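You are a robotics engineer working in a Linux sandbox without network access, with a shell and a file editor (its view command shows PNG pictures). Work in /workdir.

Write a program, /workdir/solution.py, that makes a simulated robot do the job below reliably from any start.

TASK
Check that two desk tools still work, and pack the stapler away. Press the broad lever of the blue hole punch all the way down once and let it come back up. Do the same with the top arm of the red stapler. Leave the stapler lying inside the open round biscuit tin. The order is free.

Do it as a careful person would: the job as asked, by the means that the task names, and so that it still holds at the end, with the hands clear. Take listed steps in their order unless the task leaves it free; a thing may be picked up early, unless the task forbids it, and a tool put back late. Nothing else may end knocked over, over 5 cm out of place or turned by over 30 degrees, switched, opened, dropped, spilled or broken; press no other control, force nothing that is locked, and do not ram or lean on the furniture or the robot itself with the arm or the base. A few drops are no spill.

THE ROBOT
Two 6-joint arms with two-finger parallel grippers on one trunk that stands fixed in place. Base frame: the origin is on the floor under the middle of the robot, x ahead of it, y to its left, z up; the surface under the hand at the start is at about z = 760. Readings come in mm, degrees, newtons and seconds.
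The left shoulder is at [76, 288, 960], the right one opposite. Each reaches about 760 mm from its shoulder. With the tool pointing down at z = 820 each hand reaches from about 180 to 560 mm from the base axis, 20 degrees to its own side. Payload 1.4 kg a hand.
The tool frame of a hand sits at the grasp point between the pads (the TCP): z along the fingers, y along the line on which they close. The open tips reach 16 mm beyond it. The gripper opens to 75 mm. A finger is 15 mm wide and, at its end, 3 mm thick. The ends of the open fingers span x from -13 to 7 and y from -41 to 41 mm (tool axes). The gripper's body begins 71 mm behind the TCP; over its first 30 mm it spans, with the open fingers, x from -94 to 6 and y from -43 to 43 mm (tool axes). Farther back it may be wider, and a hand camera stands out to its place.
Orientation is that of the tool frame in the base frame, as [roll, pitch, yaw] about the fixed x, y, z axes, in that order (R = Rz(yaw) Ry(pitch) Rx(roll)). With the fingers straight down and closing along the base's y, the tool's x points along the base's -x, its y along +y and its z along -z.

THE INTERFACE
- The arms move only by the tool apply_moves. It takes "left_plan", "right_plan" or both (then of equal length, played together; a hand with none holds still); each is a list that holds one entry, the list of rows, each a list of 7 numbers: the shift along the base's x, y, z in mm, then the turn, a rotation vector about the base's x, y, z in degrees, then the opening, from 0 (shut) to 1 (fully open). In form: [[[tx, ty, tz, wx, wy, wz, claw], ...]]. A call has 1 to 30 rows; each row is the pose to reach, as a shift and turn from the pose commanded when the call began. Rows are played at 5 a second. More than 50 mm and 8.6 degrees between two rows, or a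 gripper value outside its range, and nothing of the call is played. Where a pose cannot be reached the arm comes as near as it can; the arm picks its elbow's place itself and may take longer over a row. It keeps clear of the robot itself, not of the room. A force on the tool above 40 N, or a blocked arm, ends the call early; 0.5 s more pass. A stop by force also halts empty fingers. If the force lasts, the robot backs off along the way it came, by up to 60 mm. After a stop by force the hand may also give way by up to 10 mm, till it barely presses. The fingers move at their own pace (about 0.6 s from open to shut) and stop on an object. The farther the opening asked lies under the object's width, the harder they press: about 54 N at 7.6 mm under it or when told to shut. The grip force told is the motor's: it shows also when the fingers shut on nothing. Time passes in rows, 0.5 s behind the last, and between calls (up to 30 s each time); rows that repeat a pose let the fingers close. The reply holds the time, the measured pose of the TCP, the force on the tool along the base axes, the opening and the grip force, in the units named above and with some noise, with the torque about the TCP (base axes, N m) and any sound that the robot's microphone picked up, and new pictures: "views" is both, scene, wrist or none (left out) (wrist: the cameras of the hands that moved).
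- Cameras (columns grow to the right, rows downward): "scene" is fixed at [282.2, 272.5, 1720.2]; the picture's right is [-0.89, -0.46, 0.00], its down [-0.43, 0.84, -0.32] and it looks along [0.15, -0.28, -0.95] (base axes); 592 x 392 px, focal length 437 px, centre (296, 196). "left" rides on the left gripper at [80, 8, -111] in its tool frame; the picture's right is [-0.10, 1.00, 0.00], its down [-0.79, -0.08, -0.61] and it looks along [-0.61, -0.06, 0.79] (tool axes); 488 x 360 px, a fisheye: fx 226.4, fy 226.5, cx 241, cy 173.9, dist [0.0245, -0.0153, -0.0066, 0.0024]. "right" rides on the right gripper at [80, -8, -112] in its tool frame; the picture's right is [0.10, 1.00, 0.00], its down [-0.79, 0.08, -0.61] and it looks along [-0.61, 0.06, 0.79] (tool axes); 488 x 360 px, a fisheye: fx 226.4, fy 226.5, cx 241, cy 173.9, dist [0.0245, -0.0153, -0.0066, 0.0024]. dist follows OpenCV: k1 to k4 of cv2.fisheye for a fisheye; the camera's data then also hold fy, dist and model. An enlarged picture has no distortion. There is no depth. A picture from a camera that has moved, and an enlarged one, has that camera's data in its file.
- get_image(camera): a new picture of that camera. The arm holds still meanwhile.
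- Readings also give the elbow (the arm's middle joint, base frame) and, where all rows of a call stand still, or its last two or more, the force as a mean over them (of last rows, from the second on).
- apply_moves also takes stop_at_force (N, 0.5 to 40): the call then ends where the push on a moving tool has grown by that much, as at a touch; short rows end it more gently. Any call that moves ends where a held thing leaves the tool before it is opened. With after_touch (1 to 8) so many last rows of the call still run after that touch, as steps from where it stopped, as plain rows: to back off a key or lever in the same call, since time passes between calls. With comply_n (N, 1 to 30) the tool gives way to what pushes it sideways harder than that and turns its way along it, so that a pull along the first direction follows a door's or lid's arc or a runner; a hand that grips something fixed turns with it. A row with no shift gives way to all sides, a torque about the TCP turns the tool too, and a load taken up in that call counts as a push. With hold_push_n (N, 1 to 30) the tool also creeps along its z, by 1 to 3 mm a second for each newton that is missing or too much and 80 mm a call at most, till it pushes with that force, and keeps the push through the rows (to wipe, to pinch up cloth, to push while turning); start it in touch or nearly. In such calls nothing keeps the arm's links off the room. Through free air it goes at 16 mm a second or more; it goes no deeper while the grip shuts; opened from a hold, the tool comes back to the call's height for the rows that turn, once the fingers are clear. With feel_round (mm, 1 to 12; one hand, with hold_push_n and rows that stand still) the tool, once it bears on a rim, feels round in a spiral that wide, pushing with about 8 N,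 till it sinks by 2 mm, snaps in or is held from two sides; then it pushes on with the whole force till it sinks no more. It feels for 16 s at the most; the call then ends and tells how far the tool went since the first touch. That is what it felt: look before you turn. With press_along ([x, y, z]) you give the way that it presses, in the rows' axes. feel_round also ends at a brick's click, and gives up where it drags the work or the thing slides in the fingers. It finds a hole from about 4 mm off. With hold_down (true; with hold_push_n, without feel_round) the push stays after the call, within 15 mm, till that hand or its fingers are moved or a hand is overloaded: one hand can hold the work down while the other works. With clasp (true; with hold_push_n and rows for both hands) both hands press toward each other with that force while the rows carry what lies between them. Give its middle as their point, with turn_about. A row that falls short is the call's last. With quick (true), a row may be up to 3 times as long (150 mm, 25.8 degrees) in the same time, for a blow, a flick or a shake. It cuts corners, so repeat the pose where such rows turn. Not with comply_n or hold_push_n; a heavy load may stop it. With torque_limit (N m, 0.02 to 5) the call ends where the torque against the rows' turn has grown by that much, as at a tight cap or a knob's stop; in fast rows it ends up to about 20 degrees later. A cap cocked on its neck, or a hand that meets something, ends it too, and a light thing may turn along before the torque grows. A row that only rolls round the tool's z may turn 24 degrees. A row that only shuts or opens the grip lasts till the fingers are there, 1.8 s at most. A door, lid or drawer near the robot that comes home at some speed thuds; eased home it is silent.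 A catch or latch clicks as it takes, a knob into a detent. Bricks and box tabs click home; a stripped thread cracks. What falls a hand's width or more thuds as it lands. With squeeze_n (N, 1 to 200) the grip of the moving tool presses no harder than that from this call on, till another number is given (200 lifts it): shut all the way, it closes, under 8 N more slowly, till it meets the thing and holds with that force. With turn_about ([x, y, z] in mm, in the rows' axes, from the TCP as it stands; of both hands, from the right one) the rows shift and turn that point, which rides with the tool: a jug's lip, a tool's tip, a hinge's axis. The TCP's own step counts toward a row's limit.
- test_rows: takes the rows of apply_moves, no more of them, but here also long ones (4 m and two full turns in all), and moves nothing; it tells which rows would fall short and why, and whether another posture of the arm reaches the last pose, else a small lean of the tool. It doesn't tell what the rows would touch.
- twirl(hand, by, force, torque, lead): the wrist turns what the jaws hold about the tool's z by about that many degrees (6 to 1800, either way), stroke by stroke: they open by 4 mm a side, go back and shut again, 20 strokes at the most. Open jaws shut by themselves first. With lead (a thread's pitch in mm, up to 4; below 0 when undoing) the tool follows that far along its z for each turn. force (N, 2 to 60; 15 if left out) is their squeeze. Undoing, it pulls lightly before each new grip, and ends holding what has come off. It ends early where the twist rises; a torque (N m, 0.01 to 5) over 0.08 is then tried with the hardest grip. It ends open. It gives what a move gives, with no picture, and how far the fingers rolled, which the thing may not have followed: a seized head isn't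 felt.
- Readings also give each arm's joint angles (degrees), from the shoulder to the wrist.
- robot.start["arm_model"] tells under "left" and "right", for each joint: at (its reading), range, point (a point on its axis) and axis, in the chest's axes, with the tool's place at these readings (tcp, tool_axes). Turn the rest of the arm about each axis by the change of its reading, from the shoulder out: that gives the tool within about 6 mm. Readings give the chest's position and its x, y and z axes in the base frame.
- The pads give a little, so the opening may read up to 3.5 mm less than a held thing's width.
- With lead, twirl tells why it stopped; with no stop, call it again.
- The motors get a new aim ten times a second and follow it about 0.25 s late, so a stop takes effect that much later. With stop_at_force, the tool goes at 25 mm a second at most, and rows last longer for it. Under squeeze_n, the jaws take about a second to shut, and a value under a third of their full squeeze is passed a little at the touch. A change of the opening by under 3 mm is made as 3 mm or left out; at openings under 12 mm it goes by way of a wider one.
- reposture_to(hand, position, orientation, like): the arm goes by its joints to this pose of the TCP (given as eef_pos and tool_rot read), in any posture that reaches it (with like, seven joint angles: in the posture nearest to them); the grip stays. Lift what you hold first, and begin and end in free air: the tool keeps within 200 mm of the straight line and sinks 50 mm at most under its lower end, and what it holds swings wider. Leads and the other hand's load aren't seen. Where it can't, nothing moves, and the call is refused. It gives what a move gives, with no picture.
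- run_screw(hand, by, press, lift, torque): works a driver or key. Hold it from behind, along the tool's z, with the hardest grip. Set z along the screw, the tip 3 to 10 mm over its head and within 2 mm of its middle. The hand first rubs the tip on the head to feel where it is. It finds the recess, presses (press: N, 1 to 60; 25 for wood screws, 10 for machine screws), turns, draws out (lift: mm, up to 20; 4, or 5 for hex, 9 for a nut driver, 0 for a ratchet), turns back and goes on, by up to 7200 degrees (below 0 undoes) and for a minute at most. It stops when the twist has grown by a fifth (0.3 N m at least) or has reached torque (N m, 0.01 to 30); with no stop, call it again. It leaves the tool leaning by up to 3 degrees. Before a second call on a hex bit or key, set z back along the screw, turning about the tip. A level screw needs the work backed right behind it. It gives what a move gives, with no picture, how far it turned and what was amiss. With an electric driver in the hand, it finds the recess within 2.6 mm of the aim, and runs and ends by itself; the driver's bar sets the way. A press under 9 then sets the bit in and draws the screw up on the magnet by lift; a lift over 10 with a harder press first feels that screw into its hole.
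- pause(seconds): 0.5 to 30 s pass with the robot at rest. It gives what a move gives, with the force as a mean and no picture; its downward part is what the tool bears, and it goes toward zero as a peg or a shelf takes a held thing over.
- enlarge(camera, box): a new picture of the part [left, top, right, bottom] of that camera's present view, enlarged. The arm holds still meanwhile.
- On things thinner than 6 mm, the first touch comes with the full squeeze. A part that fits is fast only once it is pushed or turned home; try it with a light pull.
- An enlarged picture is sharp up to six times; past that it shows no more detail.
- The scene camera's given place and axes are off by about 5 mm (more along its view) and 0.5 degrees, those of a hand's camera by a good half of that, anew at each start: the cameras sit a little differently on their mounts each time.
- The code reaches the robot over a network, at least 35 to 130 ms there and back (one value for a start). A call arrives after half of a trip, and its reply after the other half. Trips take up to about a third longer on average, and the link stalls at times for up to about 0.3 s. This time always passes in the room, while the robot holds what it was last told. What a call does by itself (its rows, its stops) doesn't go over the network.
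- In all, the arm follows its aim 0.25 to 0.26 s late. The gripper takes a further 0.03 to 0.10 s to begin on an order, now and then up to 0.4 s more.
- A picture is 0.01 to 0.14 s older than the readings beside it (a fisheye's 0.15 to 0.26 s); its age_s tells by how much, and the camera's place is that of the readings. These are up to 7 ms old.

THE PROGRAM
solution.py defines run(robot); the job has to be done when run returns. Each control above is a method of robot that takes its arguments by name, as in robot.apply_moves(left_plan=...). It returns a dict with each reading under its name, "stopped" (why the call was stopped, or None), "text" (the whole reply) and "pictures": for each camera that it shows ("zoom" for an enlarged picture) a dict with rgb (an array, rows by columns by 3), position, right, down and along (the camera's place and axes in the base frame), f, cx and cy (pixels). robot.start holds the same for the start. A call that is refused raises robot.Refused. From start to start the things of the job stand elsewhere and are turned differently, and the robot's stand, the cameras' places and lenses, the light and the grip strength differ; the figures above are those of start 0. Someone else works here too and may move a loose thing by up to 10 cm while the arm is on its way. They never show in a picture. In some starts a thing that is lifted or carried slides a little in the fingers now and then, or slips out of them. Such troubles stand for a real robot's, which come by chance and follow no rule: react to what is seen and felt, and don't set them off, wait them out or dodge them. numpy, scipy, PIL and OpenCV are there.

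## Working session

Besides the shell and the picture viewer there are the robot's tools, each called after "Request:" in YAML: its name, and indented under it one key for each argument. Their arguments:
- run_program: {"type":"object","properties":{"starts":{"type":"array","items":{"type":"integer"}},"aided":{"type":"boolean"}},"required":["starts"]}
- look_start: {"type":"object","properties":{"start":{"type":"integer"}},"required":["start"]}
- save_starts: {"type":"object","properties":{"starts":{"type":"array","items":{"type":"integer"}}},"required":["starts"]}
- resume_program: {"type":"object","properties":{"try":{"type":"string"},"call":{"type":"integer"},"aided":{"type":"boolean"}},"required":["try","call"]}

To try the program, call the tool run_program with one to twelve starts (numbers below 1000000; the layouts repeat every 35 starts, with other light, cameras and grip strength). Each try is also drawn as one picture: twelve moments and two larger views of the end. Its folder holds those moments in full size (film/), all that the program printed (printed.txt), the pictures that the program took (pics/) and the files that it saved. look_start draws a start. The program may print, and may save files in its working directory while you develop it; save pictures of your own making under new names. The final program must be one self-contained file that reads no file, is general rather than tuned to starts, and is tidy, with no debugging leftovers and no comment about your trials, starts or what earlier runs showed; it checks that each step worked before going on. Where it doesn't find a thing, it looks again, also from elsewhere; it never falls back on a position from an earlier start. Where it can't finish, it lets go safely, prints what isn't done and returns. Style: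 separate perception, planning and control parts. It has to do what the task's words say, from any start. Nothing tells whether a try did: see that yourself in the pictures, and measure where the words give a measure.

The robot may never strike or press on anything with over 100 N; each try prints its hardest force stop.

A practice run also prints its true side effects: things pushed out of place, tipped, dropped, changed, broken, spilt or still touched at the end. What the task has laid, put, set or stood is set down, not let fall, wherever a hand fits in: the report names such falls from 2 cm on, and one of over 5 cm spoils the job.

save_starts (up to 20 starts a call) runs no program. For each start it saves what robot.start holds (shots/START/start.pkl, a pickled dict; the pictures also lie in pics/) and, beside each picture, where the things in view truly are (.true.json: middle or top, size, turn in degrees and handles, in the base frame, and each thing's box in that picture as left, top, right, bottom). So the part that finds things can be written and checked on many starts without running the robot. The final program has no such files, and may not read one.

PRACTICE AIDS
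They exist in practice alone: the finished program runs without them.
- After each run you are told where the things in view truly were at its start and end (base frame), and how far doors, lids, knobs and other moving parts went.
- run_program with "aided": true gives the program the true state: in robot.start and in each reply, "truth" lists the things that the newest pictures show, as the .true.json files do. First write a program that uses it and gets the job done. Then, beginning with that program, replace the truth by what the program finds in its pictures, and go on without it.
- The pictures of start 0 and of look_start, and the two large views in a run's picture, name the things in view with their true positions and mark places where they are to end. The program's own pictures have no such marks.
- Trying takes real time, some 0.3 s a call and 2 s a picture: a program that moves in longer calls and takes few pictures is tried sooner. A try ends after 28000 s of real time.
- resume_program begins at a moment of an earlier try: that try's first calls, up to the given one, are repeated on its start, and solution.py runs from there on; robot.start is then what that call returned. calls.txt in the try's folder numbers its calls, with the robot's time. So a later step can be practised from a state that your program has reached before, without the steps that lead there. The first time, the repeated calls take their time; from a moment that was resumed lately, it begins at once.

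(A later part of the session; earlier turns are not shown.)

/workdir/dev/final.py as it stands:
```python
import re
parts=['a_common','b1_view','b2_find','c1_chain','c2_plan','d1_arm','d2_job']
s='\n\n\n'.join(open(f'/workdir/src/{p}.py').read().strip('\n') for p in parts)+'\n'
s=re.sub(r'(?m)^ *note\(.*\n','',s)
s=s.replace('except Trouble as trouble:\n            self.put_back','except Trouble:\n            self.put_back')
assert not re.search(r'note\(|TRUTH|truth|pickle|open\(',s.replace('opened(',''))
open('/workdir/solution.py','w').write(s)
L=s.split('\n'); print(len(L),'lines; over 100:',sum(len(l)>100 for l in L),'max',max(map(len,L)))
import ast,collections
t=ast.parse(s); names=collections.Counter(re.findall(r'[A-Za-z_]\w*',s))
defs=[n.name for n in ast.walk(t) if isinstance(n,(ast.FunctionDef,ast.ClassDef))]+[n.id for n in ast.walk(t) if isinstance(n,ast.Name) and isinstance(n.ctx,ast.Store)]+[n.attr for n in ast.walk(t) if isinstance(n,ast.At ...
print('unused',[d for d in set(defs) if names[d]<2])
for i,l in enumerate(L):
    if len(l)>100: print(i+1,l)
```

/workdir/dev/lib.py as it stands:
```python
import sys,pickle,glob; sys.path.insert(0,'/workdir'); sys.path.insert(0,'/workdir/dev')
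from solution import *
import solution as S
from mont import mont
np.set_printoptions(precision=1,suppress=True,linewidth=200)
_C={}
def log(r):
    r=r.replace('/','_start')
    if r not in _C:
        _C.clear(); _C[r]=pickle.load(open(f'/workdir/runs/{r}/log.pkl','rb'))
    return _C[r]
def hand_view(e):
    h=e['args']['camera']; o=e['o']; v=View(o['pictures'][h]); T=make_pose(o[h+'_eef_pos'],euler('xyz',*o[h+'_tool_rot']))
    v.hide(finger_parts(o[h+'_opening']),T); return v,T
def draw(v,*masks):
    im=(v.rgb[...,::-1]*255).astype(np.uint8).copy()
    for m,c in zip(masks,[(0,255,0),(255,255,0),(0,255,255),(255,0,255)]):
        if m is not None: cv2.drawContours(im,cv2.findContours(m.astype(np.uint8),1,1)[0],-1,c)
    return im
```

```bash
cd /workdir; python3 dev/final.py; for d in $(ls -d runs/031_*); do echo $d; grep -E "push|call|plan press|SETBACK|held|lower|released" $d/notes.txt | cut -c1-170; done
```

```text
1341 lines; over 100: 0 max 100
unused []
runs/031_start23
  5 plan press hole punch left 0.36 [-37.3  51.   47.3  66.7   0.    0. ]
 21   push 6.00 5.62 [ 1.  -0.8  7.3] [-5.   1.1] [ 0.4  1.5 -0.1] 4.60
 22   push 10.50 13.52 [-5.7  2.7  9.6] [-8.1  1.4] [ 0.4  2.1 -0.2] 10.40
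 23    [call 23 t=31.2] stopped in row 7 (left hand): the force on the tool changed by as much as was asked; the commanded pose now lies on the row's line, as far along a
 32 plan press stapler right 0.00 [ 6.7 39.6 70.4 64.8  8.5 58.4]
 47 SETBACK the stapler is not where it was
 53 plan press stapler right 0.00 [-2.9 41.4 67.2 65.9  8.4 56.5]
 70   push 6.00 2.05 [-0.2  1.2  7.1] [-2.9 -0.1] [-0.1  0.5  0.2] 0.70
 71   push 10.50 9.15 [ 0.7 -0.3 10. ] [-4.2  1.6] [0.4 0.8 0.2] 3.80
 72    [call 72 t=94.0] stopped in row 9 (right hand): the force on the tool changed by as much as was asked; the commanded pose now lies on the row's line, as far along 
103 held [ 1.6 -2.7 -0.3] 34.20 [[515.00 -350.00 776.00] -60.00 0 [760.00 792.00]]
108 held [ 1.7 -2.9 -0.4] 34.20 [[516.00 -350.00 800.00] -60.00 1 [783.00 817.00]]
112 held [ 2.3 -0.9 -0.3] 34.20 [[406.00 -167.00 798.00] 99.00 4 [780.00 817.00]]
116   lower 7.91 1.01 4.00 [[406.00 -168.00 778.00] 100.00 2 [760.00 796.00]]
117   lower 1.01 -1.79 7.20 [[407.00 -168.00 777.00] 100.00 2 [760.00 793.00]]
118   lower -1.79 -3.79 9.40 [[409.00 -171.00 777.00] 100.00 2 [760.00 793.00]]
121 released [[413.00 -171.00 776.00] 102.00 0 [760.00 792.00]]
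148 held [-0.3 -1.4 -1.6] 35.40 [[417.00 -170.00 776.00] 105.00 0 [760.00 792.00]]
153 held [-1.  -1.6 -1.6] 35.40 [[412.00 -168.00 791.00] 104.00 3 [771.00 810.00]]
158 held [-1.8 -2.  -0.8] 35.40 [[414.00 -170.00 922.00] 103.00 6 [898.00 946.00]]
164 held [-1.9 -1.6  2.1] 35.10 [[471.00 220.00 921.00] 171.00 3 [901.00 941.00]]
168 held [-2.  -2.1  1.7] 35.10 [[470.00 229.00 899.00] 172.00 4 [879.00 920.00]]
172 held [-1.7 -2.3  0.9] 35.10 [[470.00 229.00 879.00] 171.00 3 [859.00 899.00]]
176 held [-1.4 -2.3  0.6] 35.10 [[470.00 227.00 821.00] 171.00 2 [802.00 840.00]]
180   lower 9.33 5.23 -0.40 [[471.00 227.00 784.00] 171.00 3 [764.00 804.00]]
181   lower 5.23 5.03 3.20 [[471.00 227.00 784.00] 171.00 3 [764.00 804.00]]
182   lower 5.03 1.53 3.90 [[472.00 227.00 781.00] 171.00 1 [764.00 798.00]]
183   lower 1.53 1.23 1.40 [[472.00 227.00 781.00] 171.00 1 [764.00 797.00]]
184   lower 1.23 0.33 7.00 [[472.00 227.00 780.00] 171.00 1 [764.00 797.00]]
187 released [[472.00 227.00 780.00] 171.00 0 [764.00 796.00]]
runs/031_start30
  5 plan press hole punch right 0.00 [27.4 45.4 57.1 67.4  0.   0. ]
 21   push 6.00 3.94 [-4.  -3.3  5. ] [-2.5  0.2] [-0.2  0.8  0.2] 2.10
 22   push 10.50 12.74 [-1.8 -1.9  8.2] [-6.3  0.1] [-0.2  1.5  0.3] 7.80
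 23    [call 23 t=30.0] stopped in row 9 (right hand): the force on the tool changed by as much as was asked; the commanded pose now lies on the row's line, as far along 
 32 plan press stapler right 0.00 [-16.6  25.7  92.8  59.7   9.8  79.8]
 52   push 6.00 8.55 [-3.5  0.8  9.3] [-1.1 -0.8] [ 0.1 -0.4  0.2] 2.60
 53   push 10.50 14.95 [-0.8  0.4 13.3] [-1.6 -3.6] [ 0.2 -0.1  0.1] 5.80
 54    [call 54 t=67.5] stopped in row 8 (right hand): the force on the tool changed by as much as was asked; the commanded pose now lies on the row's line, as far along 
 84 held [-2.5 -0.5  1.5] 35.40 [[405.00 -353.00 777.00] 84.00 2 [760.00 793.00]]
 89 held [-2.9 -0.   1.3] 35.40 [[407.00 -351.00 799.00] 84.00 3 [780.00 818.00]]
 94 held [-2.6 -0.1  1.4] 35.40 [[404.00 -350.00 913.00] 84.00 3 [893.00 933.00]]
102 SETBACK something is in the right hand's way
103    [call 103 t=127.7] None [heard: thud]
runs/031_start4070
  5 plan press hole punch right 0.11 [36.2 49.8 49.5 65.7 -0.  -0. ]
 20   push 6.00 3.91 [-2.  -2.1  6. ] [-2.4 -0.4] [0.1 0.8 0.2] 4.10
 21   push 10.50 12.11 [0.8 0.5 9.5] [-5.7 -0.7] [0.1 1.4 0.4] 10.30
 22    [call 22 t=30.8] stopped in row 10 (right hand): the force on the tool changed by as much as was asked; the commanded pose now lies on the row's line, as far along
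 31 plan press stapler right 0.00 [ 14.2  50.9  50.4  71.2  -6.7 -41.5]
 51   push 6.00 1.52 [ 0.9 -0.1  6.8] [-1.3 -0.6] [-0.2  0.5  0. ] 1.40
 52   push 10.50 8.82 [ 0.4 -0.3 10.5] [-2.4 -2.1] [-0.5  1.  -0. ] 4.80
 53    [call 53 t=71.1] stopped in row 9 (right hand): the force on the tool changed by as much as was asked; the commanded pose now lies on the row's line, as far along 
 84 held [ 1.  -3.8 -2.8] 34.20 [[547.00 -145.00 777.00] 57.00 2 [760.00 793.00]]
 89 held [ 1.1 -3.7 -2.5] 34.20 [[540.00 -146.00 795.00] 56.00 2 [778.00 813.00]]
 92 held [ 1.4 -3.2 -7.1] 33.80 [[402.00 -166.00 802.00] 89.00 1 [785.00 819.00]]
 95   lower 12.50 6.00 -0.30 [[399.00 -165.00 783.00] 90.00 1 [766.00 799.00]]
 96   lower 6.00 -0.60 1.10 [[400.00 -165.00 776.00] 90.00 1 [760.00 793.00]]
 97   lower -0.60 -0.90 4.90 [[400.00 -165.00 776.00] 90.00 1 [760.00 793.00]]
 98   lower -0.90 -1.30 10.80 [[400.00 -165.00 776.00] 90.00 1 [760.00 793.00]]
101 released [[399.00 -165.00 776.00] 90.00 0 [760.00 792.00]]
125 held [ 1.3 -1.1 -2.8] 34.20 [[400.00 -165.00 777.00] 90.00 1 [760.00 793.00]]
128 held [ 0.8 -1.7  0.1] 34.20 [[399.00 -171.00 794.00] 90.00 3 [774.00 814.00]]
129    [call 129 t=167.9] stopped in row 8 (left hand): the held thing left the tool; the commanded pose is now the measured one [stopped in row 8 (left hand): the held t
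129 TROUBLE in carry stopped in row 8 (left hand): the held thing left the tool; the commanded pose is now the measured one 0.00 [[400.00 -68.00 821.00] -80.00 158 [778.0
130 SETBACK stopped in row 8 (left hand): the held thing left the tool; the commanded pose is now the measured one
153 SETBACK the hole punch, the stapler or the tin is nowhere to be seen
175 SETBACK the hole punch, the stapler or the tin is nowhere to be seen
197 SETBACK the hole punch, the stapler or the tin is nowhere to be seen
219 SETBACK the hole punch, the stapler or the tin is nowhere to be seen
241 SETBACK the hole punch, the stapler or the tin is nowhere to be seen
263 SETBACK the hole punch, the stapler or the tin is nowhere to be seen
```

```bash
cd /workdir; md5sum solution.py; awk '$1>=84' runs/031_start30/notes.txt | cut -c1-230; echo; awk '$1>=102 && $1<=135' runs/031_start4070/notes.txt | cut -c1-260; cat dev/t8.py
```

```text
a58c0ca48df6247d21a05275b2408ce9  solution.py
 84 sight stapler [-1.5  0.5  2.5 -0.2 -1.5 -0. ] 0.35
 84 held [-2.5 -0.5  1.5] 35.40 [[405.00 -353.00 777.00] 84.00 2 [760.00 793.00]]
 85   miss [ 6.   3.  22.9] [0. 0. 0. 0. 0. 0.]
 86   miss [2.9 0.8 5.3] [-0.  -2.5 -1.2  2.2 -0.9 -0.5]
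 87   miss [1.4 0.3 2.6] [-0.2 -2.5 -1.7  2.5 -1.5 -1. ]
 89 sight stapler [-1.9  0.   2.6 -0.2 -1.8  0.6] 0.44
 89 held [-2.9 -0.   1.3] 35.40 [[407.00 -351.00 799.00] 84.00 3 [780.00 818.00]]
 90   miss [ 6.9 -0.2  4.6] [-0.2 -2.5 -1.7  2.5 -1.5 -1. ]
 91   miss [ 4.3  0.1 -0.2] [-0.2 -1.6 -2.5  2.5 -1.6 -1.2]
 92   miss [ 4.  -0.4  0.9] [-0.1 -0.7 -2.5  2.5 -1.4 -0.9]
 94 sight stapler [-1.6  0.1  2.5 -0.  -2.   0.2] 0.40
 94 held [-2.6 -0.1  1.4] 35.40 [[404.00 -350.00 913.00] 84.00 3 [893.00 933.00]]
 96   miss [ 5.7  3.7 -1. ] [-0.  -0.1 -2.5  2.5 -1.2 -0.7]
 97   miss [ 5.5  1.9 21.2] [-0.4  2.5 -2.5  2.5 -2.  -0.7]
 98   miss [ 4.8  2.3 21. ] [-0.6  2.5 -2.5  2.5 -2.  -0.7]
 98 TROUBLE in carry something is in the right hand's way 35.40 [[451.00 68.00 887.00] -139.00 5 [865.00 908.00]]
100   miss [ 4.3  2.5 20.4] [-0.7  2.5 -2.5  2.5 -2.  -0.7]
101   miss [ 3.7  2.9 22.6] [-0.9  2.5 -2.5  2.5 -2.1 -0.6]
102   miss [ 3.3  3.4 22.7] [-0.9  2.5 -2.5  2.5 -2.1 -0.6]
102 SETBACK something is in the right hand's way
103    [call 103 t=127.7] None [heard: thud]
106   locate hole punch 3.17
106   locate hole punch 0.37
106   locate hole punch 2.32
106   locate hole punch 2.31
107   locate stapler 0.30
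107   locate stapler 0.44
107   locate stapler 2.31
107   locate stapler 2.45
107   locate stapler 2.74
107   locate stapler 2.35
107   locate tin 0.22
107 survey [[496.5 -91.5 179.8] [448.7  82.3  41.9] [450.3  89.3   0. ]] True

105   locate hole punch 2.21
105   locate hole punch 0.50
105   locate hole punch 2.55
105   locate hole punch 2.02
106   locate stapler 1.41
106   locate stapler 0.31
106   locate stapler 2.64
106   locate stapler 2.37
106   locate stapler 2.48
106   locate stapler 2.49
106   locate tin 0.27
106 survey [[491.   -9.5 179.3] [ 397.6 -174.8  -90.4] [479.1 201.4   0. ]] True
106 options [[2.72 left True] [8.83 left False] [18.25 left False] [12.08 right True] [5.62 right False] [14.08 right False]]
106 plan left [ 0.  0. 34.] [ 32.7   0.  -46.7] [479.1 201.4 764. ] -10.00 True
110 sight stapler [ 3.1  0.5  1.7  0.3 -0.3 -0.7] 0.92
111   miss [ 0.  -1.3 -7.2] [0. 0. 0. 0. 0. 0.]
112   miss [-0.2 -0.3 -0.8] [-0.1  1.1 -0.8  0.3 -0.   0.4]
114 sight stapler [ 1.3  0.   2.   0.4 -0.8 -1. ] 0.75
115   miss [-0.1  1.1  1. ] [-0.1  1.1 -0.8  0.3 -0.   0.4]
118 sight stapler [ 0.   0.2 -0.1  0.5  0.3 -0. ] 0.83
119   miss [ 1.5 -1.7  0.2] [-0.1  1.1 -0.8  0.3 -0.   0.4]
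121 sight stapler [-0.2  0.9  0.7 -0.1 -0.1  0.1] 1.06
123 closed 34.20 [-0.4  0.3  0.2] [-0.1  0.2 -0. ]
125 sight stapler [-0.6  1.1 -3.   0.5 -1.6 -0.4] 0.37
125 held [ 1.3 -1.1 -2.8] 34.20 [[400.00 -165.00 777.00] 90.00 1 [760.00 793.00]]
126   miss [-0.   2.   2.2] [0. 0. 0. 0. 0. 0.]
128 sight stapler [ 0.7  1.7 -0.4  0.4 -2.7  0. ] 0.41
128 held [ 0.8 -1.7  0.1] 34.20 [[399.00 -171.00 794.00] 90.00 3 [774.00 814.00]]
129    [call 129 t=167.9] stopped in row 8 (left hand): the held thing left the tool; the commanded pose is now the measured one [stopped in row 8 (left hand): the held thing left the tool; the commanded pose is now the measured one]
129 TROUBLE in carry stopped in row 8 (left hand): the held thing left the tool; the commanded pose is now the measured one 0.00 [[400.00 -68.00 821.00] -80.00 158 [778.00 865.00]]
130 SETBACK stopped in row 8 (left hand): the held thing left the tool; the commanded pose is now the measured one
133   locate hole punch 2.29
133   locate hole punch 0.42
133   locate hole punch 2.49
133   locate hole punch 2.11
133   locate tin 0.27
from lib import *
L=log(sys.argv[1]); h=sys.argv[2]; o=L[0]['o']; aim=make_pose(o[h+'_eef_pos'],euler('xyz',*o[h+'_tool_rot']))
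st=pickle.load(open('/workdir/shots/%d/start.pkl'%(int(sys.argv[1].split('/')[1])%35%20),'rb')); ch=Chain(st['arm_model'][h],np.array(st['chest position']))
for i,e in enumerate(L):
    p=e['args'].get(h+'_plan')
    if p:
        r=np.array(p[0]); aim=turned(shifted(aim,r[-1,:3]),r[-1,3:6]); o=e['o']; P=make_pose(o[h+'_eef_pos'],euler('xyz',*o[h+'_tool_rot']))
        if int(sys.argv[3])<=i<=int(sys.argv[4]): print(i,o['t'],len(r),r[-1,:6],'aimq',ch.angles(aim)[:4],'dq',(ch.angles(P)-ch.angles(aim))[:5],'d',place_of(P)-place_of(aim),o[h+'_force'][2])
```

View /workdir/runs/031_start30/film.png

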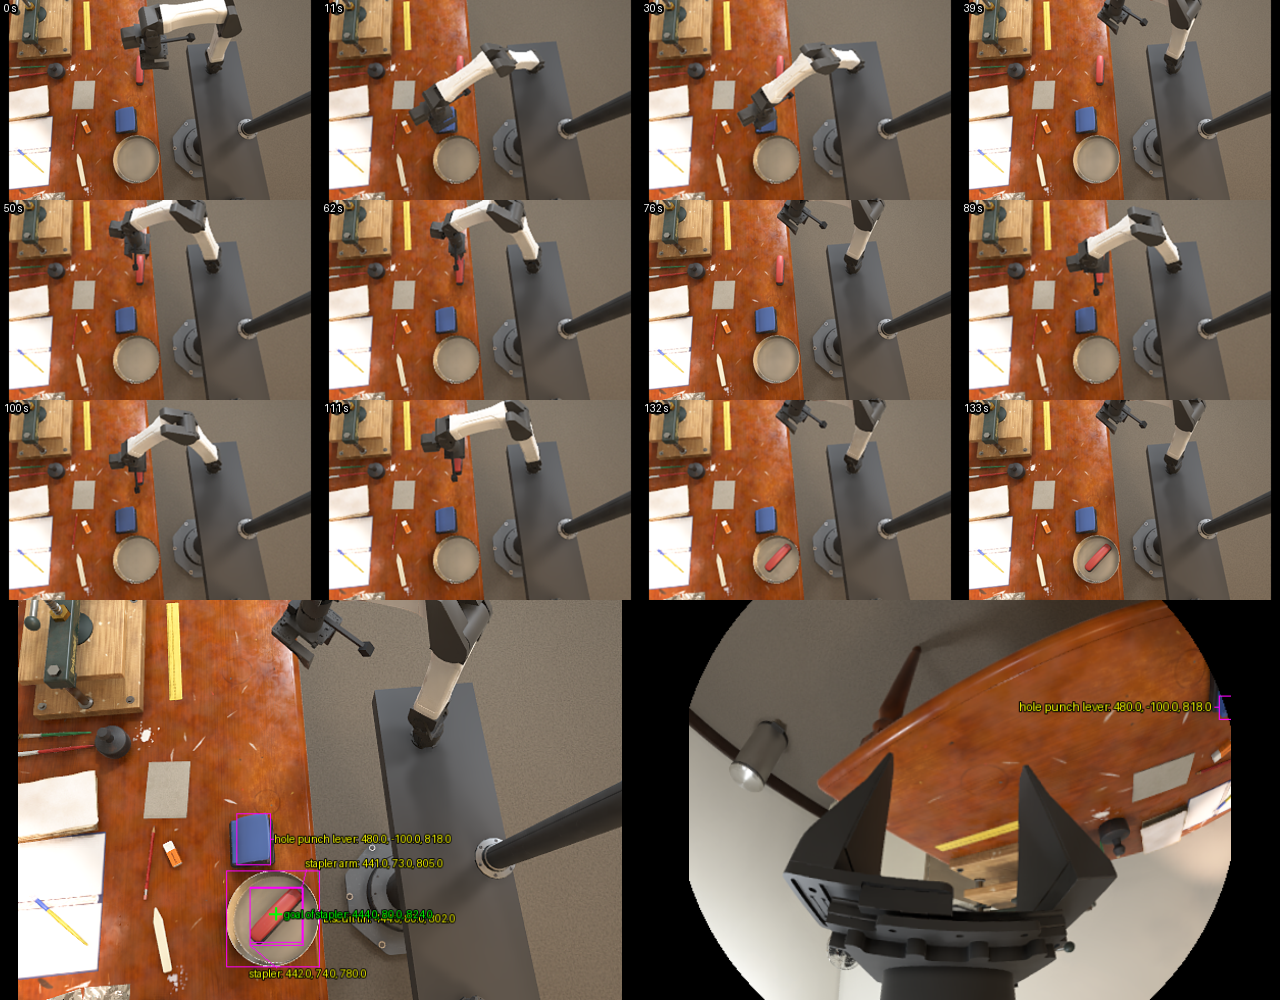

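```bash
cd /workdir/dev; grep "call 54" ../runs/031_start30/notes.txt | cut -c1-420; python3 t8.py 031/30 right 8 103 | cut -c1-220 | awk 'NR<4 || ($1>=17 && $1<=28) || $1>=45'
```

```text
 54    [call 54 t=67.5] stopped in row 8 (right hand): the force on the tool changed by as much as was asked; the commanded pose now lies on the row's line, as far along as the tool got [heard: thud stopped in row 8 (right hand): the force on the tool changed by as much as was asked; the commanded pose now lies on the row's line, as far along as the tool got]
10 13.4 3 [-6.5  1.9 -7.3  2.8 -4.3  0.6] aimq [27.8 35.7 66.3 62.9] dq [-0.1  0.9 -0.8  0.5  0.3] d [ 1.2 -0.7 -2.9] 0.3
13 15.7 3 [0.6 1.  2.2 0.1 0.2 0.2] aimq [27.8 35.9 65.4 63.7] dq [-0.1  0.6  0.1 -0.3  0.5] d [ 0.4 -1.6 -5.1] -0.6
14 16.9 3 [-0.3  1.3  4.1  0.5 -0.2  0.6] aimq [27.9 35.4 65.3 63.9] dq [ 0.   1.   0.1 -0.3  0.4] d [-0.1 -1.1 -7.5] -0.9
17 21.1 3 [ 1.3  0.3 -6.5 -0.4  0.2 -0.3] aimq [28.  38.8 64.6 61.6] dq [-0.1 -0.7  0.6 -0.1 -0.1] d [-1.3 -1.7  2.2] -0.6
20 23.7 4 [ -3.8  -2.1 -16.4  -0.6   1.1  -0. ] aimq [28.  40.  66.4 59.9] dq [-0.1 -1.  -0.2  0.3 -0.1] d [1.5 0.3 8.2] 3.6
21 25.0 4 [ -8.1  -4.3 -13.   -1.2   2.2   0. ] aimq [28.  41.2 67.3 60.2] dq [-0.  -1.8 -0.9 -0.2 -0.2] d [ 8.3  4.9 17.8] 5.0
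22 26.6 5 [-11.2  -5.2 -16.6  -1.4   2.4   0. ] aimq [28.1 42.4 69.2 59.9] dq [-0.  -2.7 -1.5 -1.  -0.5] d [15.8 10.1 25.6] 8.2
23 30.0 12 [-56.7 -29.6 -64.2  -6.8  12.    0.1] aimq [28.3 49.1 75.7 60.5] dq [  0.1 -10.7  -6.9  -2.7  -0.1] d [73.5 40.6 95.2] 7.6
24 31.2 3 [ 5.2 -1.1  7.3  0.2  0.1 -0.2] aimq [27.8 49.  74.  62.3] dq [  0.3 -10.1  -6.8  -3.1   0.1] d [70.9 40.1 91. ] 5.4
25 32.7 5 [-0. -0. 45.  0. -0.  0.] aimq [27.8 44.  71.6 69.7] dq [ 0.3 -5.5 -9.5 -2.2  0.1] d [64.5 36.2 70.6] -2.0
26 34.5 4 [0. 0. 0. 0. 0. 0.] aimq [27.8 44.  71.6 69.7] dq [ 0.2 -5.5 -9.8 -2.  -0.4] d [64.6 37.3 71.7] -1.4
45 55.6 4 [0. 0. 0. 0. 0. 0.] aimq [-37.3  30.1 102.8  49.9] dq [ 19.1  -7.6 -10.7  12.6  17. ] d [64.1 40.6 69.9] -1.8
46 56.9 4 [  0.9  -5.2 -13.6  -0.1  -0.2  -0. ] aimq [-37.9  32.7 102.5  47.5] dq [19.1 -9.8 -9.9 12.4 17.1] d [68.1 39.7 78.8] 1.6
47 58.1 3 [-1.2  0.  -4.4  0.2  0.7 -0.1] aimq [-37.9  33.6 102.2  47.4] dq [ 19.  -10.4  -9.   11.9  16.8] d [67.5 39.5 79.1] 1.9
48 59.2 3 [-0.7  0.4 -2.9  0.1  0.4 -0.1] aimq [-37.9  34.3 102.1  47.4] dq [ 18.9 -10.5  -8.9  11.8  16.6] d [67.7 39.2 79. ] 0.9
51 61.8 4 [ -2.8   0.7 -14.8   0.1   0.9  -0. ] aimq [-37.8  36.8 102.3  45.4] dq [ 18.8 -12.1  -8.8  13.1  16. ] d [69.6 38.6 87.1] 5.9
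52 63.1 4 [ -6.5  -0.  -11.8   0.2   1.7   0. ] aimq [-38.1  39.  102.2  44.8] dq [ 19.  -13.7  -8.3  12.7  15. ] d [75.8 38.1 93.9] 9.3
53 64.5 4 [ -7.7   0.1 -14.    0.2   1.9   0. ] aimq [-38.4  41.6 102.   44. ] dq [ 18.9 -15.3  -8.   12.6  14. ] d [ 83.   35.2 101.5] 13.3
54 67.5 9 [-42.2   6.8 -45.8   1.2   9.5   0.3] aimq [-39.7  51.  101.7  43.1] dq [ 20.1 -25.1  -8.8  15.2   7.9] d [126.3  30.5 153.9] 10.2
55 68.7 3 [ 0.5  1.6  8.3 -1.1  0.1 -0.3] aimq [-39.1  48.7 103.2  43.4] dq [ 19.9 -23.  -10.2  15.2   7.9] d [126.   29.9 146.5] 6.7
56 70.2 5 [ 0.  0. 45. -0. -0. -0.] aimq [-39.1  40.1 104.2  50.9] dq [ 20.  -16.5 -15.   15.7   8.8] d [119.1  30.4 128.4] -1.5
57 72.0 4 [0. 0. 0. 0. 0. 0.] aimq [-39.1  40.1 104.2  50.9] dq [ 20.2 -16.7 -14.9  15.7   9.5] d [118.7  29.2 129.3] -1.0
60 75.9 11 [-110.   -93.8   88.9   -7.9   -2.3   56.4] aimq [-53.6  12.9 117.1  45.9] dq [ 13.8 -13.  -20.1  18.9 -12. ] d [122.7  28.  132.7] 1.4
64 80.2 4 [0. 0. 0. 0. 0. 0.] aimq [-53.6  12.9 117.1  45.9] dq [ 13.7 -13.1 -20.   18.9 -12. ] d [122.5  28.  132.6] 1.5
65 83.2 12 [ 121.3  190.  -109.    -9.7   -3.9  -56.4] aimq [-11.5  35.9 117.3  40.4] dq [ 16.6  -8.7 -29.8  32.   16. ] d [123.9  28.6 139. ] 2.0
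68 85.5 3 [ -3.2 -12.4  -8.3   1.3  -1.3   0.2] aimq [-15.2  37.  118.5  36.3] dq [ 18.1 -10.  -26.9  31.   16.6] d [121.   28.4 131.5] -0.7
69 86.7 3 [ 3.   1.6 18.   1.  -1.6  0.7] aimq [-15.5  32.4 119.5  38.4] dq [ 18.1  -8.2 -27.9  29.9  16.9] d [118.8  27.4 128.9] -2.5
70 87.8 3 [ 2.6  1.1  3.7  0.2 -0.2  0.2] aimq [-15.2  31.8 119.1  39.3] dq [ 17.9  -7.8 -28.1  29.5  17.1] d [118.2  27.  129. ] -2.3
73 90.2 3 [ 2.3 -1.6  3.6  0.1  0.2 -0.1] aimq [-15.5  31.5 118.1  40.7] dq [ 17.8  -7.6 -28.2  28.9  16.6] d [118.6  28.3 130.2] -1.8
74 91.9 6 [  1.2 -14.3 -28.4  -0.1  -0.1   0. ] aimq [-18.2  38.1 116.8  34.9] dq [ 18.4 -12.7 -24.5  28.3  16. ] d [124.2  29.6 139.7] 1.1
77 94.8 6 [  1.  -14.  -27.4  -0.1  -0.    0. ] aimq [-20.8  44.6 114.7  30. ] dq [ 18.7 -15.9 -20.1  26.6  15.6] d [124.9  29.  139.2] 1.8
78 96.2 4 [-7.8 -0.8 -6.7 -0.3  1.2  0. ] aimq [-21.   46.  115.1  29.2] dq [ 19.1 -17.2 -18.7  26.7  15. ] d [123.9  30.5 139. ] 2.0
81 98.5 2 [0. 0. 0. 0. 0. 0.] aimq [-21.   46.  115.1  29.2] dq [ 19.  -17.  -18.7  27.   15. ] d [122.1  30.3 137.6] 1.1
82 100.3 5 [0. 0. 0. 0. 0. 0.] aimq [-21.   46.  115.1  29.2] dq [ 19.  -16.9 -18.8  27.4  15.1] d [120.4  29.9 137.5] 1.5
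85 103.2 6 [ 0.3 -1.2 16.7  0.1 -0.1 -0.8] aimq [-21.4  42.3 115.7  32.2] dq [ 19.  -13.4 -20.1  26.6  15.2] d [116.   29.4 124.7] -6.0
86 104.5 4 [ 3.2  2.5 18.8  0.9 -1.4  0.4] aimq [-21.4  37.8 116.8  34.6] dq [ 19.2 -11.4 -22.2  26.5  15.9] d [115.8  29.1 123.5] -4.5
87 105.7 3 [1.1 0.7 1.7 0.5 0.  0.3] aimq [-21.5  37.7 116.4  35.2] dq [ 18.9 -11.5 -22.2  26.1  15.5] d [116.3  28.9 124.6] -3.7
90 109.0 8 [ -9.3   0.9 112.9   0.3   0.2   0.6] aimq [-22.1  15.1 114.3  60. ] dq [ 19.6   2.3 -34.2  24.2  15.5] d [120.5  28.9 121.5] -3.8
91 110.2 3 [ 3.3 -0.1 -1.7  0.1  0.2  0.1] aimq [-21.8  16.1 113.4  60.1] dq [ 19.2   1.3 -34.6  24.8  15.2] d [119.8  28.7 128. ] -4.1
92 111.3 3 [ 0.3  0.3 -4.9 -0.1  0.8 -0.1] aimq [-21.5  17.5 113.1  59.7] dq [ 18.9   0.3 -34.5  25.3  14.9] d [119.8  28.9 131.7] -1.4
95 117.5 22 [ 36.6 431.2  14.1  -3.8  -9.6 136.3] aimq [57.6 43.8 66.3 59.2] dq [-12.7  -1.1 -24.1   4.6 -13.8] d [119.   21.  126.2] -3.5
96 118.6 3 [ 0.  0.  0. -0. -0. -0.] aimq [57.6 43.8 66.3 59.2] dq [-12.7  -1.1 -24.1   4.6 -13.8] d [119.   21.  126.2] -3.5
97 120.0 4 [  0.9  -0.7 -24.4  -1.4   2.4   0. ] aimq [57.  48.1 64.4 59.1] dq [-12.3  -1.9 -24.    5.6 -13.5] d [118.2  23.5 128.4] -4.2
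98 121.1 3 [ 1.4 -1.5  0.   0.   0.  -0.2] aimq [56.7 48.  64.5 59. ] dq [-12.1  -1.7 -24.3   5.8 -13.4] d [117.5  24.6 128.6] -2.3
99 122.5 4 [0. 0. 0. 0. 0. 0.] aimq [56.7 48.  64.5 59. ] dq [-12.1  -1.7 -24.3   5.8 -13.4] d [117.5  24.6 128.5] -2.2
100 123.6 3 [ 1.3 -0.7 -8.3  0.   0.  -0.2] aimq [56.5 48.8 65.1 57.7] dq [-11.9  -2.5 -23.3   5.6 -13.3] d [116.7  25.1 129. ] -1.0
101 124.8 3 [ 0.7 -0.7  0.   0.1  0.1 -0.1] aimq [56.3 48.7 65.2 57.6] dq [-11.9  -2.4 -22.9   5.1 -13.3] d [116.6  25.4 126.8] 0.3
102 126.0 3 [ 0.3 -0.3  0.   0.   0.  -0.1] aimq [56.3 48.7 65.2 57.6] dq [-11.9  -2.4 -22.9   5.1 -13.3] d [116.7  25.3 126.7] -1.2
103 127.7 4 [0. 0. 0. 0. 0. 0.] aimq [56.3 48.7 65.2 57.6] dq [-11.9  -2.3 -23.    4.5 -13.3] d [118.9  27.4 127.8] 1.4
```

View /workdir/runs/031_start4070/film.png

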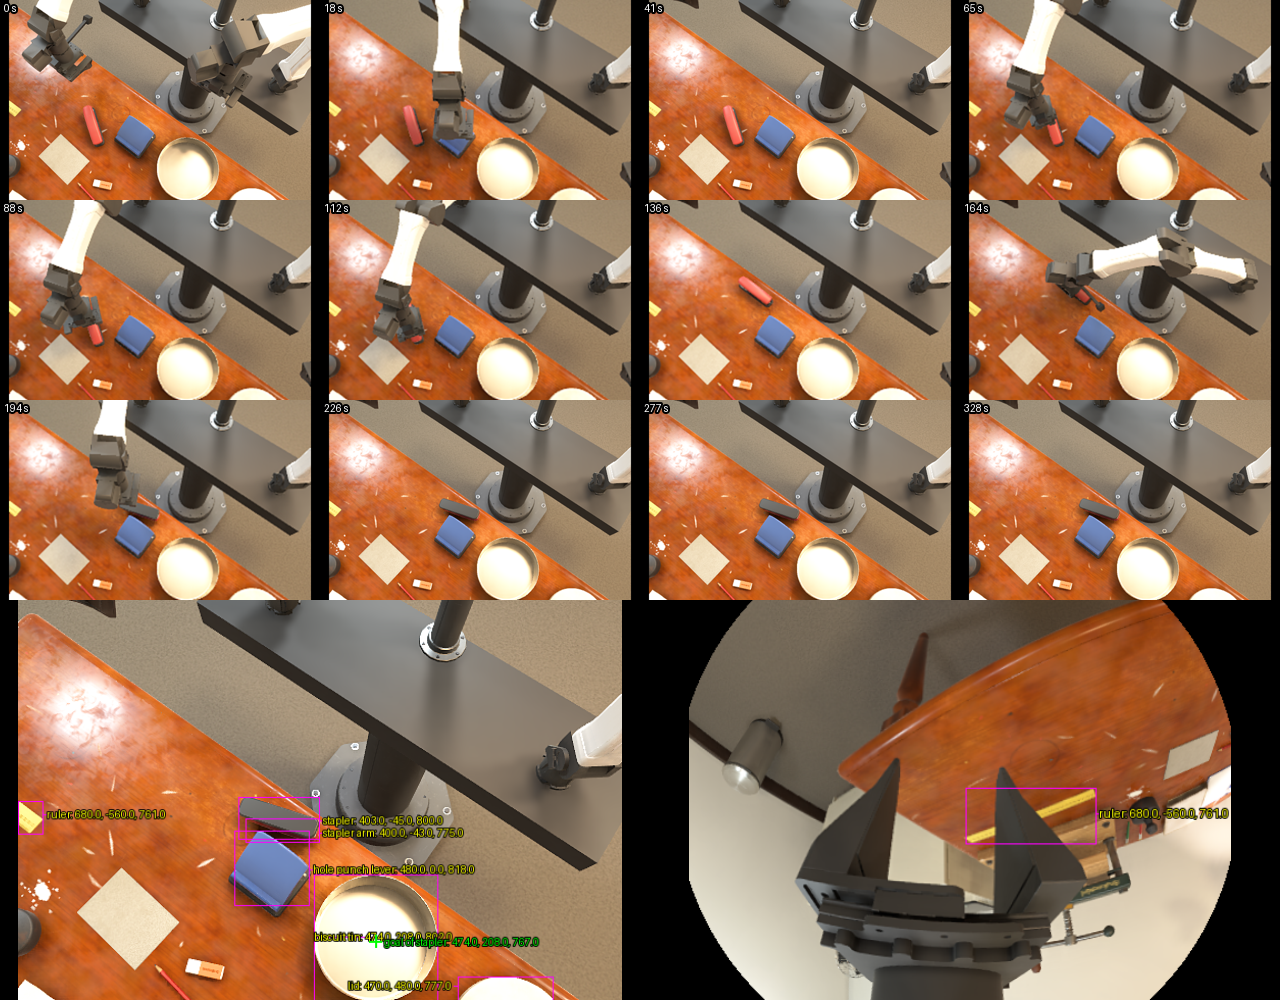

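```bash
cd /workdir; cat src/b2_find.py | grep -v "^ *note("
```

```text
@dataclass(frozen=True, eq=False)
class DeskTool:
    """A lever tool as convex parts; x points to the lever's free end, z up from its foot."""

    name: str
    colour: str
    painted: list  # the coloured parts, the lever first
    foot: np.ndarray
    hinge: np.ndarray
    swing: float  # how far the lever goes down
    press_point: np.ndarray
    upright: bool = True

    @property
    def corners(self):
        return np.concatenate([*self.painted, self.foot])

    def lever_motion(self, share):
        """What moves the lever down by a share of its whole way."""
        return make_pose(self.hinge, euler("Y", share * self.swing)) @ make_pose(-self.hinge)

    def pressed(self):
        lever = transform(self.lever_motion(1.0), self.painted[0])
        return replace(self, painted=[lever, *self.painted[1:]])


STAPLER_BACK = mirrored([(-64.5, 10.5, 42), (-0.5, 10.5, 56), (37.5, 9.5, 58.5), (62.5, 9, 57.5)])
STAPLER_FLANKS = mirrored([(-71.5, 9, 26.5), (-72, 9, 37), (-67, 17, 29), (-68, 16.5, 35.5),
                           (-1, 18.5, 41), (5.5, 17.5, 50.5), (43.5, 17.5, 45.5), (39, 18, 51),
                           (63.5, 15, 46), (62, 15.5, 52), (68.5, 7, 45), (68, 6, 54)])

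STAPLER = DeskTool(
    name="stapler", colour="red", painted=[np.concatenate([STAPLER_BACK, STAPLER_FLANKS])],
    foot=slab(150, 38, 11, 6.5), hinge=np.array([-59.0, 0.0, 24.0]), swing=9.0,
    press_point=np.array([46.0, 0.0, 57.0]))

PUNCH = DeskTool(
    name="hole punch", colour="blue",
    painted=[mirrored([(-32.5, 53, 33.5), (-31, 51, 35.5), (3, 53, 58), (-1, 54.5, 48),
                       (44.5, 53, 70), (45.5, 53, 60.5), (48, 26.5, 70.5), (49.5, 29.5, 59),
                       (20.5, 30, 69.5)]),
             mirrored([(-43, 51, 11), (-44.5, 51, 30.5), (-38, 47, 37), (1, 52, 13.5),
                       (-5, 51, 35.5)])],
    foot=slab(105, 115, 9, 10), hinge=np.array([-29.0, 0.0, 34.0]), swing=16.0,
    press_point=np.array([34.0, 0.0, 71.0]))


def toppled_stapler(side):
    """What shows of the stapler when it lies on its side."""
    fall = make_pose([0, 26 * side, 19], euler("X", 90 * side))
    flank = np.array([(-75.5, 7, 26), (-70, 13, 38.5), (-65.5, 16.5, 29.5), (60, 16.5, 46),
                      (67.5, 6, 42.5), (68.5, 10, 53)]) * [1, side, 1]
    return replace(STAPLER, painted=[transform(fall, np.concatenate([STAPLER_BACK, flank]))],
                   foot=transform(fall, STAPLER.foot), upright=False)


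WAYS_TO_LIE = {PUNCH: [PUNCH], STAPLER: [STAPLER, toppled_stapler(1), toppled_stapler(-1)]}


@dataclass
class Placed:
    """A tool where it stands, lies or is held."""

    tool: DeskTool
    pose: np.ndarray
    on_table: bool = True


@dataclass
class Sighting:
    """Where a picture shows a thing, against a guess."""

    change: np.ndarray  # a shift, then a rotation vector about a pivot
    pose: np.ndarray
    misfit: float


LEVER_HEIGHT = 45.0  # about where a tool's coloured patch lies above the table
WORST_MISFIT, WORST_CLOSE_MISFIT = 1.6, 2.2  # from close by, glare spoils more of an outline
NO_CHANGE = np.zeros(6)
RESTING_SPREAD = np.array([20.0, 20.0, 6.0, 2.0, 2.0, 6.0])  # likely changes, in base axes
UNMOVED_SPREAD = np.array([4.0, 4.0, 1.0, 0.2, 0.2, 3.0])  # since a sighting from the same place
HELD_SPREAD = np.array([8.0, 3.0, 10.0, 1.0, 2.0, 1.5])  # in tool axes


def displaced(pose, pivot, change):
    motion = make_pose([0, 0, 0], turn_matrix(change[3:])) @ make_pose(change[:3])
    return pivot @ motion @ np.linalg.inv(pivot) @ pose


def solve(gaps, change, spread, tolerance):
    """The change that closes most gaps, ignores those far beyond tolerance and stays likely."""
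    def errors(values):
        gap = gaps(values) / tolerance
        return np.concatenate([0.5 * np.sign(gap) * np.sqrt(np.log1p(gap**2)), values / spread])
    return least_squares(errors, change, x_scale=np.minimum(spread, 5.0), max_nfev=25,
                         ftol=1e-3).x


def colour_patches(view, tool, scale):
    """Masks of the largest patches of a tool's colour, without thin streaks."""
    mask = ndimage.binary_fill_holes(closed(opened(view.masks[tool.colour], 1), max(1, 3 * scale)))
    labels, count = ndimage.label(opened(mask, max(2, 6 * scale)))
    order = 1 + np.argsort(-np.bincount(labels.ravel(), minlength=count + 1)[1:])
    return [grown(labels == label, 3 * scale) & mask for label in order[:5]]


def patch_anywhere(view, tool):
    """The patch on the table that has a tool's colour and about its size, or None."""
    scale = view.scale_at(view.at_height(view.size / 2, LEVER_HEIGHT))
    for patch in colour_patches(view, tool, scale):
        middle = view.at_height(np.argwhere(patch).mean(0)[::-1], LEVER_HEIGHT)
        size = patch.sum() / view.scale_at(middle)**2 / np.ptp(tool.foot, axis=0)[:2].prod()
        if 0.25 < size < 1.8 and (middle[:2] == np.clip(middle[:2], *WORK_AREA)).all():
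            return patch
    return None


def patch_near(view, tool, pose):
    """The patch that has a tool's colour, and about its place and size at a pose; or None."""
    scale = view.scale_at(place_of(pose))
    expected = silhouette(view, tool.painted, pose)
    nearby = ndimage.distance_transform_edt(~expected) < 25.0 * scale
    least, most = 0.3 * (expected & ~view.hidden).sum(), 3 * expected.sum()
    for patch in colour_patches(view, tool, scale):
        if nearby[patch].any() and least < patch.sum() < most:
            return patch
    return None


def fit_tool(view, patch, guess, pivot, spread, change):
    """Fit a tool's model to the outlines of its coloured patch and of its foot on the wood.

    The misfit is the mean distance left between the outlines.
    """
    tool = guess.tool
    outlines = [(tool.painted, view.rays(view.crisp(border_pixels(patch, ~view.hidden))))]

    def gaps(values):
        pose = displaced(guess.pose, pivot, values)
        return np.hstack([outline_gaps(parts, pose, view.origin, rays) for parts, rays in outlines])

    for tolerance in (2.5,) if change.any() else (12.0, 2.5):
        change = solve(gaps, change, spread, tolerance)
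    if guess.on_table:
        pose = displaced(guess.pose, pivot, change)
        scale = view.scale_at(place_of(pose))
        around = grown(silhouette(view, [tool.foot], pose), 7 * scale) & ~grown(patch, 2 + scale)
        wood = without_specks(opened(view.masks["wood"], 1), (25 * scale)**2)
        border = border_pixels(wood, around & ~view.hidden, most=120)
        outlines.append(([tool.foot], view.rays(border)))
    change = solve(gaps, change, spread, 1.0)
    mean_gap = np.minimum(np.abs([4.0, *gaps(change)]), 4.0).mean()
    surprise = 0.004 * ((change / spread)**2).sum()
    return Sighting(change, displaced(guess.pose, pivot, change), mean_gap + surprise)


def onto_table(view, pose, height=0.0):
    """Slide a pose along the line of sight until it is `height` above the table."""
    return make_pose(view.at_height(view.pixels(place_of(pose)), height), pose[:3, :3])


def locate_tool(view, kind):
    """A tool that rests anywhere in the picture, or None."""
    patch = patch_anywhere(view, kind)
    if patch is None:
        return None
    pixels = np.argwhere(patch)[:, ::-1]
    from_above = view.at_height(pixels, LEVER_HEIGHT)[:, :2]
    _, (length, width), angle = cv2.minAreaRect(from_above.astype(np.float32))
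    yaws = angle + 90.0 * (width > length) + np.arange(0, 360, 180 if kind is STAPLER else 90)
    slant = 3.0 if view.fisheye else 0.6
    spread = np.array([30.0, 30.0, 10.0, slant, slant, 20.0])
    best, least = None, WORST_MISFIT
    for tool, yaw in product(WAYS_TO_LIE[kind], yaws):
        middle = np.concatenate(tool.painted).mean(0)
        x, y, _ = view.at_height(pixels.mean(0), middle[2])
        guess = Placed(tool, table_pose(x, y, yaw) @ make_pose(-middle * [1, 1, 0]))
        seen = fit_tool(view, patch, guess, table_pose(x, y), spread, NO_CHANGE)
        if seen.misfit < least:
            pose = onto_table(view, seen.pose)
            best, least = Placed(tool, table_pose(*pose[:2, 3], yaw_of(pose))), seen.misfit
    return best


def sight_tool(view, expected, pivot, spread, change=NO_CHANGE):
    """Where a hand's camera sees a tool that is expected at a pose, or None."""
    patch = patch_near(view, expected.tool, displaced(expected.pose, pivot, change))
    if patch is None:
        return None
    seen = fit_tool(view, patch, expected, pivot, spread, change)
    return seen if seen.misfit < WORST_CLOSE_MISFIT else None


def plan_grid(low, high, step, height=0.0):
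    """Points on a level above the table, indexed by x and y."""
    x, y = np.meshgrid(*(np.arange(a, b, step) for a, b in zip(low, high)), indexing="ij")
    return np.stack([x, y, np.full_like(x, TABLE_Z + height)], -1)


def spokes(count):
    angles = np.linspace(0.0, 2 * np.pi, count, endpoint=False)
    return np.column_stack([np.cos(angles), np.sin(angles), np.zeros(count)])


def rim_candidates(view, low, high, height, count):
    """Middles of circles of the tin's size that have an edge all round and no wood inside."""
    step, border = 3.0, 36
    grid = plan_grid(low - step * border, high + step * border, step, height)
    colours = view.colours(grid)
    metal = 1.0 - view.sample(view.masks["wood"], grid, outside=1.0)

    def at(image, offset):
        i, j = border + np.round(offset[:2] / step).astype(int)
        return image[i:i + image.shape[0] - 2 * border, j:j + image.shape[1] - 2 * border]

    def contrast(point, way):
        return np.abs(at(colours, point + way) - at(colours, point - way)).sum(-1)

    score = 0.0
    for spoke in spokes(60):
        rim, along = TIN_RADIUS * spoke, np.cross(spoke, [0, 0, 1])
        edge = np.clip((contrast(rim, 5 * spoke) - contrast(rim, 5 * along)) / 0.15, 0, 1)
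        score = score + edge * at(metal, rim - 8 * spoke) * at(metal, 0.6 * rim)
    score = ndimage.gaussian_filter(score, 0.7)
    peaks = np.argwhere(score == ndimage.maximum_filter(score, 7))
    best = peaks[np.argsort(-score[tuple(peaks.T)])[:count]]
    return at(grid, np.zeros(2))[tuple(best.T)]


def fit_rim(view, guess, pivot, spread, change):
    """Fit the tin's rim to the edges near it. The misfit is the share of the rim not found."""
    ways = spokes(120)
    rim = TIN_RADIUS * ways + [0.0, 0.0, TIN_HEIGHT]

    def gaps(values):
        inverse = np.linalg.inv(displaced(guess, pivot, values))
        origin, slopes = transform(inverse, [view.origin])[0], rays @ inverse[:3, :3].T
        hits = origin + slopes * (TIN_HEIGHT - origin[2]) / slopes[:, 2:]
        return np.hypot(hits[:, 0], hits[:, 1]) - TIN_RADIUS

    for span in (12.0, 7.0, 5.0):
        steps = np.arange(-span, span, 0.5)
        across = rim[:, None] + steps[:, None] * ways[:, None]
        lines = transform(displaced(guess, pivot, change), across)
        slope = np.abs(ndimage.gaussian_filter1d(view.colours(lines), 2.0, axis=1, order=1)).sum(-1)
        clear = view.shows(lines).all(1) & (slope.max(1) > 0.008)
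        rays = unit(lines[np.arange(len(rim)), slope.argmax(1)] - view.origin)[clear]
        change = solve(gaps, change, spread, span / 4)
    found = (np.abs(gaps(change)) < 1.2).sum() / len(rim)
    return Sighting(change, displaced(guess, pivot, change), 1.0 - found)


def looks_like_lid(view, pose):
    """Whether a round thing has a light and even face; the open tin's inside is shaded."""
    rings = np.concatenate([radius * spokes(radius) for radius in range(5, 86, 5)])
    face = transform(raised(pose, TIN_HEIGHT), rings)
    dark, middle, light = np.percentile(view.colours(face[view.shows(face)])[:, 1], [5, 50, 95])
    wood = np.median(view.brightness[view.masks["wood"]])
    return middle > min(1.15 * wood, 0.9) and light - dark < 0.45 * middle


def locate_tin(view):
    """The pose of the open tin anywhere in the picture, or None."""
    slant = 3.0 if view.fisheye else 0.5
    spread = np.array([10.0, 10.0, 10.0, slant, slant, 0.1])
    best, least = None, 0.6
    for x, y, _ in rim_candidates(view, *WORK_AREA, TIN_HEIGHT, count=5):
        guess = table_pose(x, y)
        seen = fit_rim(view, guess, raised(guess, TIN_HEIGHT), spread, NO_CHANGE)
        if seen.misfit < least and not looks_like_lid(view, seen.pose):
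            rim = onto_table(view, raised(seen.pose, TIN_HEIGHT), TIN_HEIGHT)
            best, least = table_pose(*rim[:2, 3]), seen.misfit
    return best


def sight_tin(view, expected, pivot, change):
    """Where a hand's camera sees the tin that is expected at a pose, or None."""
    middle = expected[:2, 3] + change[:2]
    starts = [np.array([*(rim - place_of(expected))[:2], rise, 0.0, 0.0, 0.0])
              for rise in range(-10, 31, 10)
              for rim in rim_candidates(view, middle - 50, middle + 50, TIN_HEIGHT + rise, count=2)]
    spread = np.array([20.0, 20.0, 12.0, 2.5, 2.5, 0.1])
    seen = min((fit_rim(view, expected, pivot, spread, start) for start in [change, *starts]),
               key=lambda fit: fit.misfit)
    return seen if seen.misfit < 0.72 else None


class TableMap:
    """Distances to the table's edge and to whatever else lies on it."""

    STEP = 3.0

    def __init__(self, view, known):
        """`known` masks the things whose shapes are dealt with elsewhere."""
        grid = plan_grid(*WORK_AREA, self.STEP)
        wood = view.sample(view.masks["wood"], grid) > 0.5
        labels, count = ndimage.label(opened(closed(wood, 2), 7))
        if count == 0:
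            raise Trouble("the table is not in sight")
        areas = np.bincount(labels.ravel())[1:]
        wide = np.isin(labels, 1 + np.flatnonzero(areas > 0.2 * areas.max()))
        top = np.zeros(wood.shape, np.uint8)
        cv2.fillConvexPoly(top, cv2.convexHull(np.argwhere(wide)[:, ::-1].astype(np.int32)), 1)
        clutter = opened((top > 0) & ~wood & (view.sample(known, grid) < 0.5), 2)
        self.to_edge = self.STEP * (ndimage.distance_transform_edt(top)
                                    - ndimage.distance_transform_edt(1 - top))
        self.to_clutter = self.STEP * ndimage.distance_transform_edt(~clutter)

    def least(self, distances, points):
        """The least value of one of the distance maps under each set of points."""
        cells = np.moveaxis((points[..., :2] - WORK_AREA[0]) / self.STEP, -1, 0)
        return ndimage.map_coordinates(distances, cells, order=1, mode="nearest").min(-1)


class Layout:
    """Where the things of the job are, and where the table is bare."""

    def __init__(self, scene, punch, stapler, tin):
        self.punch, self.stapler, self.tin = punch, stapler, tin
        wall = np.concatenate([TIN_RADIUS * spokes(24) + [0, 0, z] for z in (0.0, TIN_HEIGHT)])
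        known = silhouette(scene, [wall], tin)
        for placed in (punch, stapler):
            known |= silhouette(scene, [placed.tool.corners], placed.pose)
        self.table = TableMap(scene, grown(known, 3))

    def stapler_in_tin(self):
        corners = transform(self.stapler.pose, self.stapler.tool.corners) - place_of(self.tin)
        return np.hypot(corners[:, 0], corners[:, 1]).max() < TIN_RADIUS + 20.0
```

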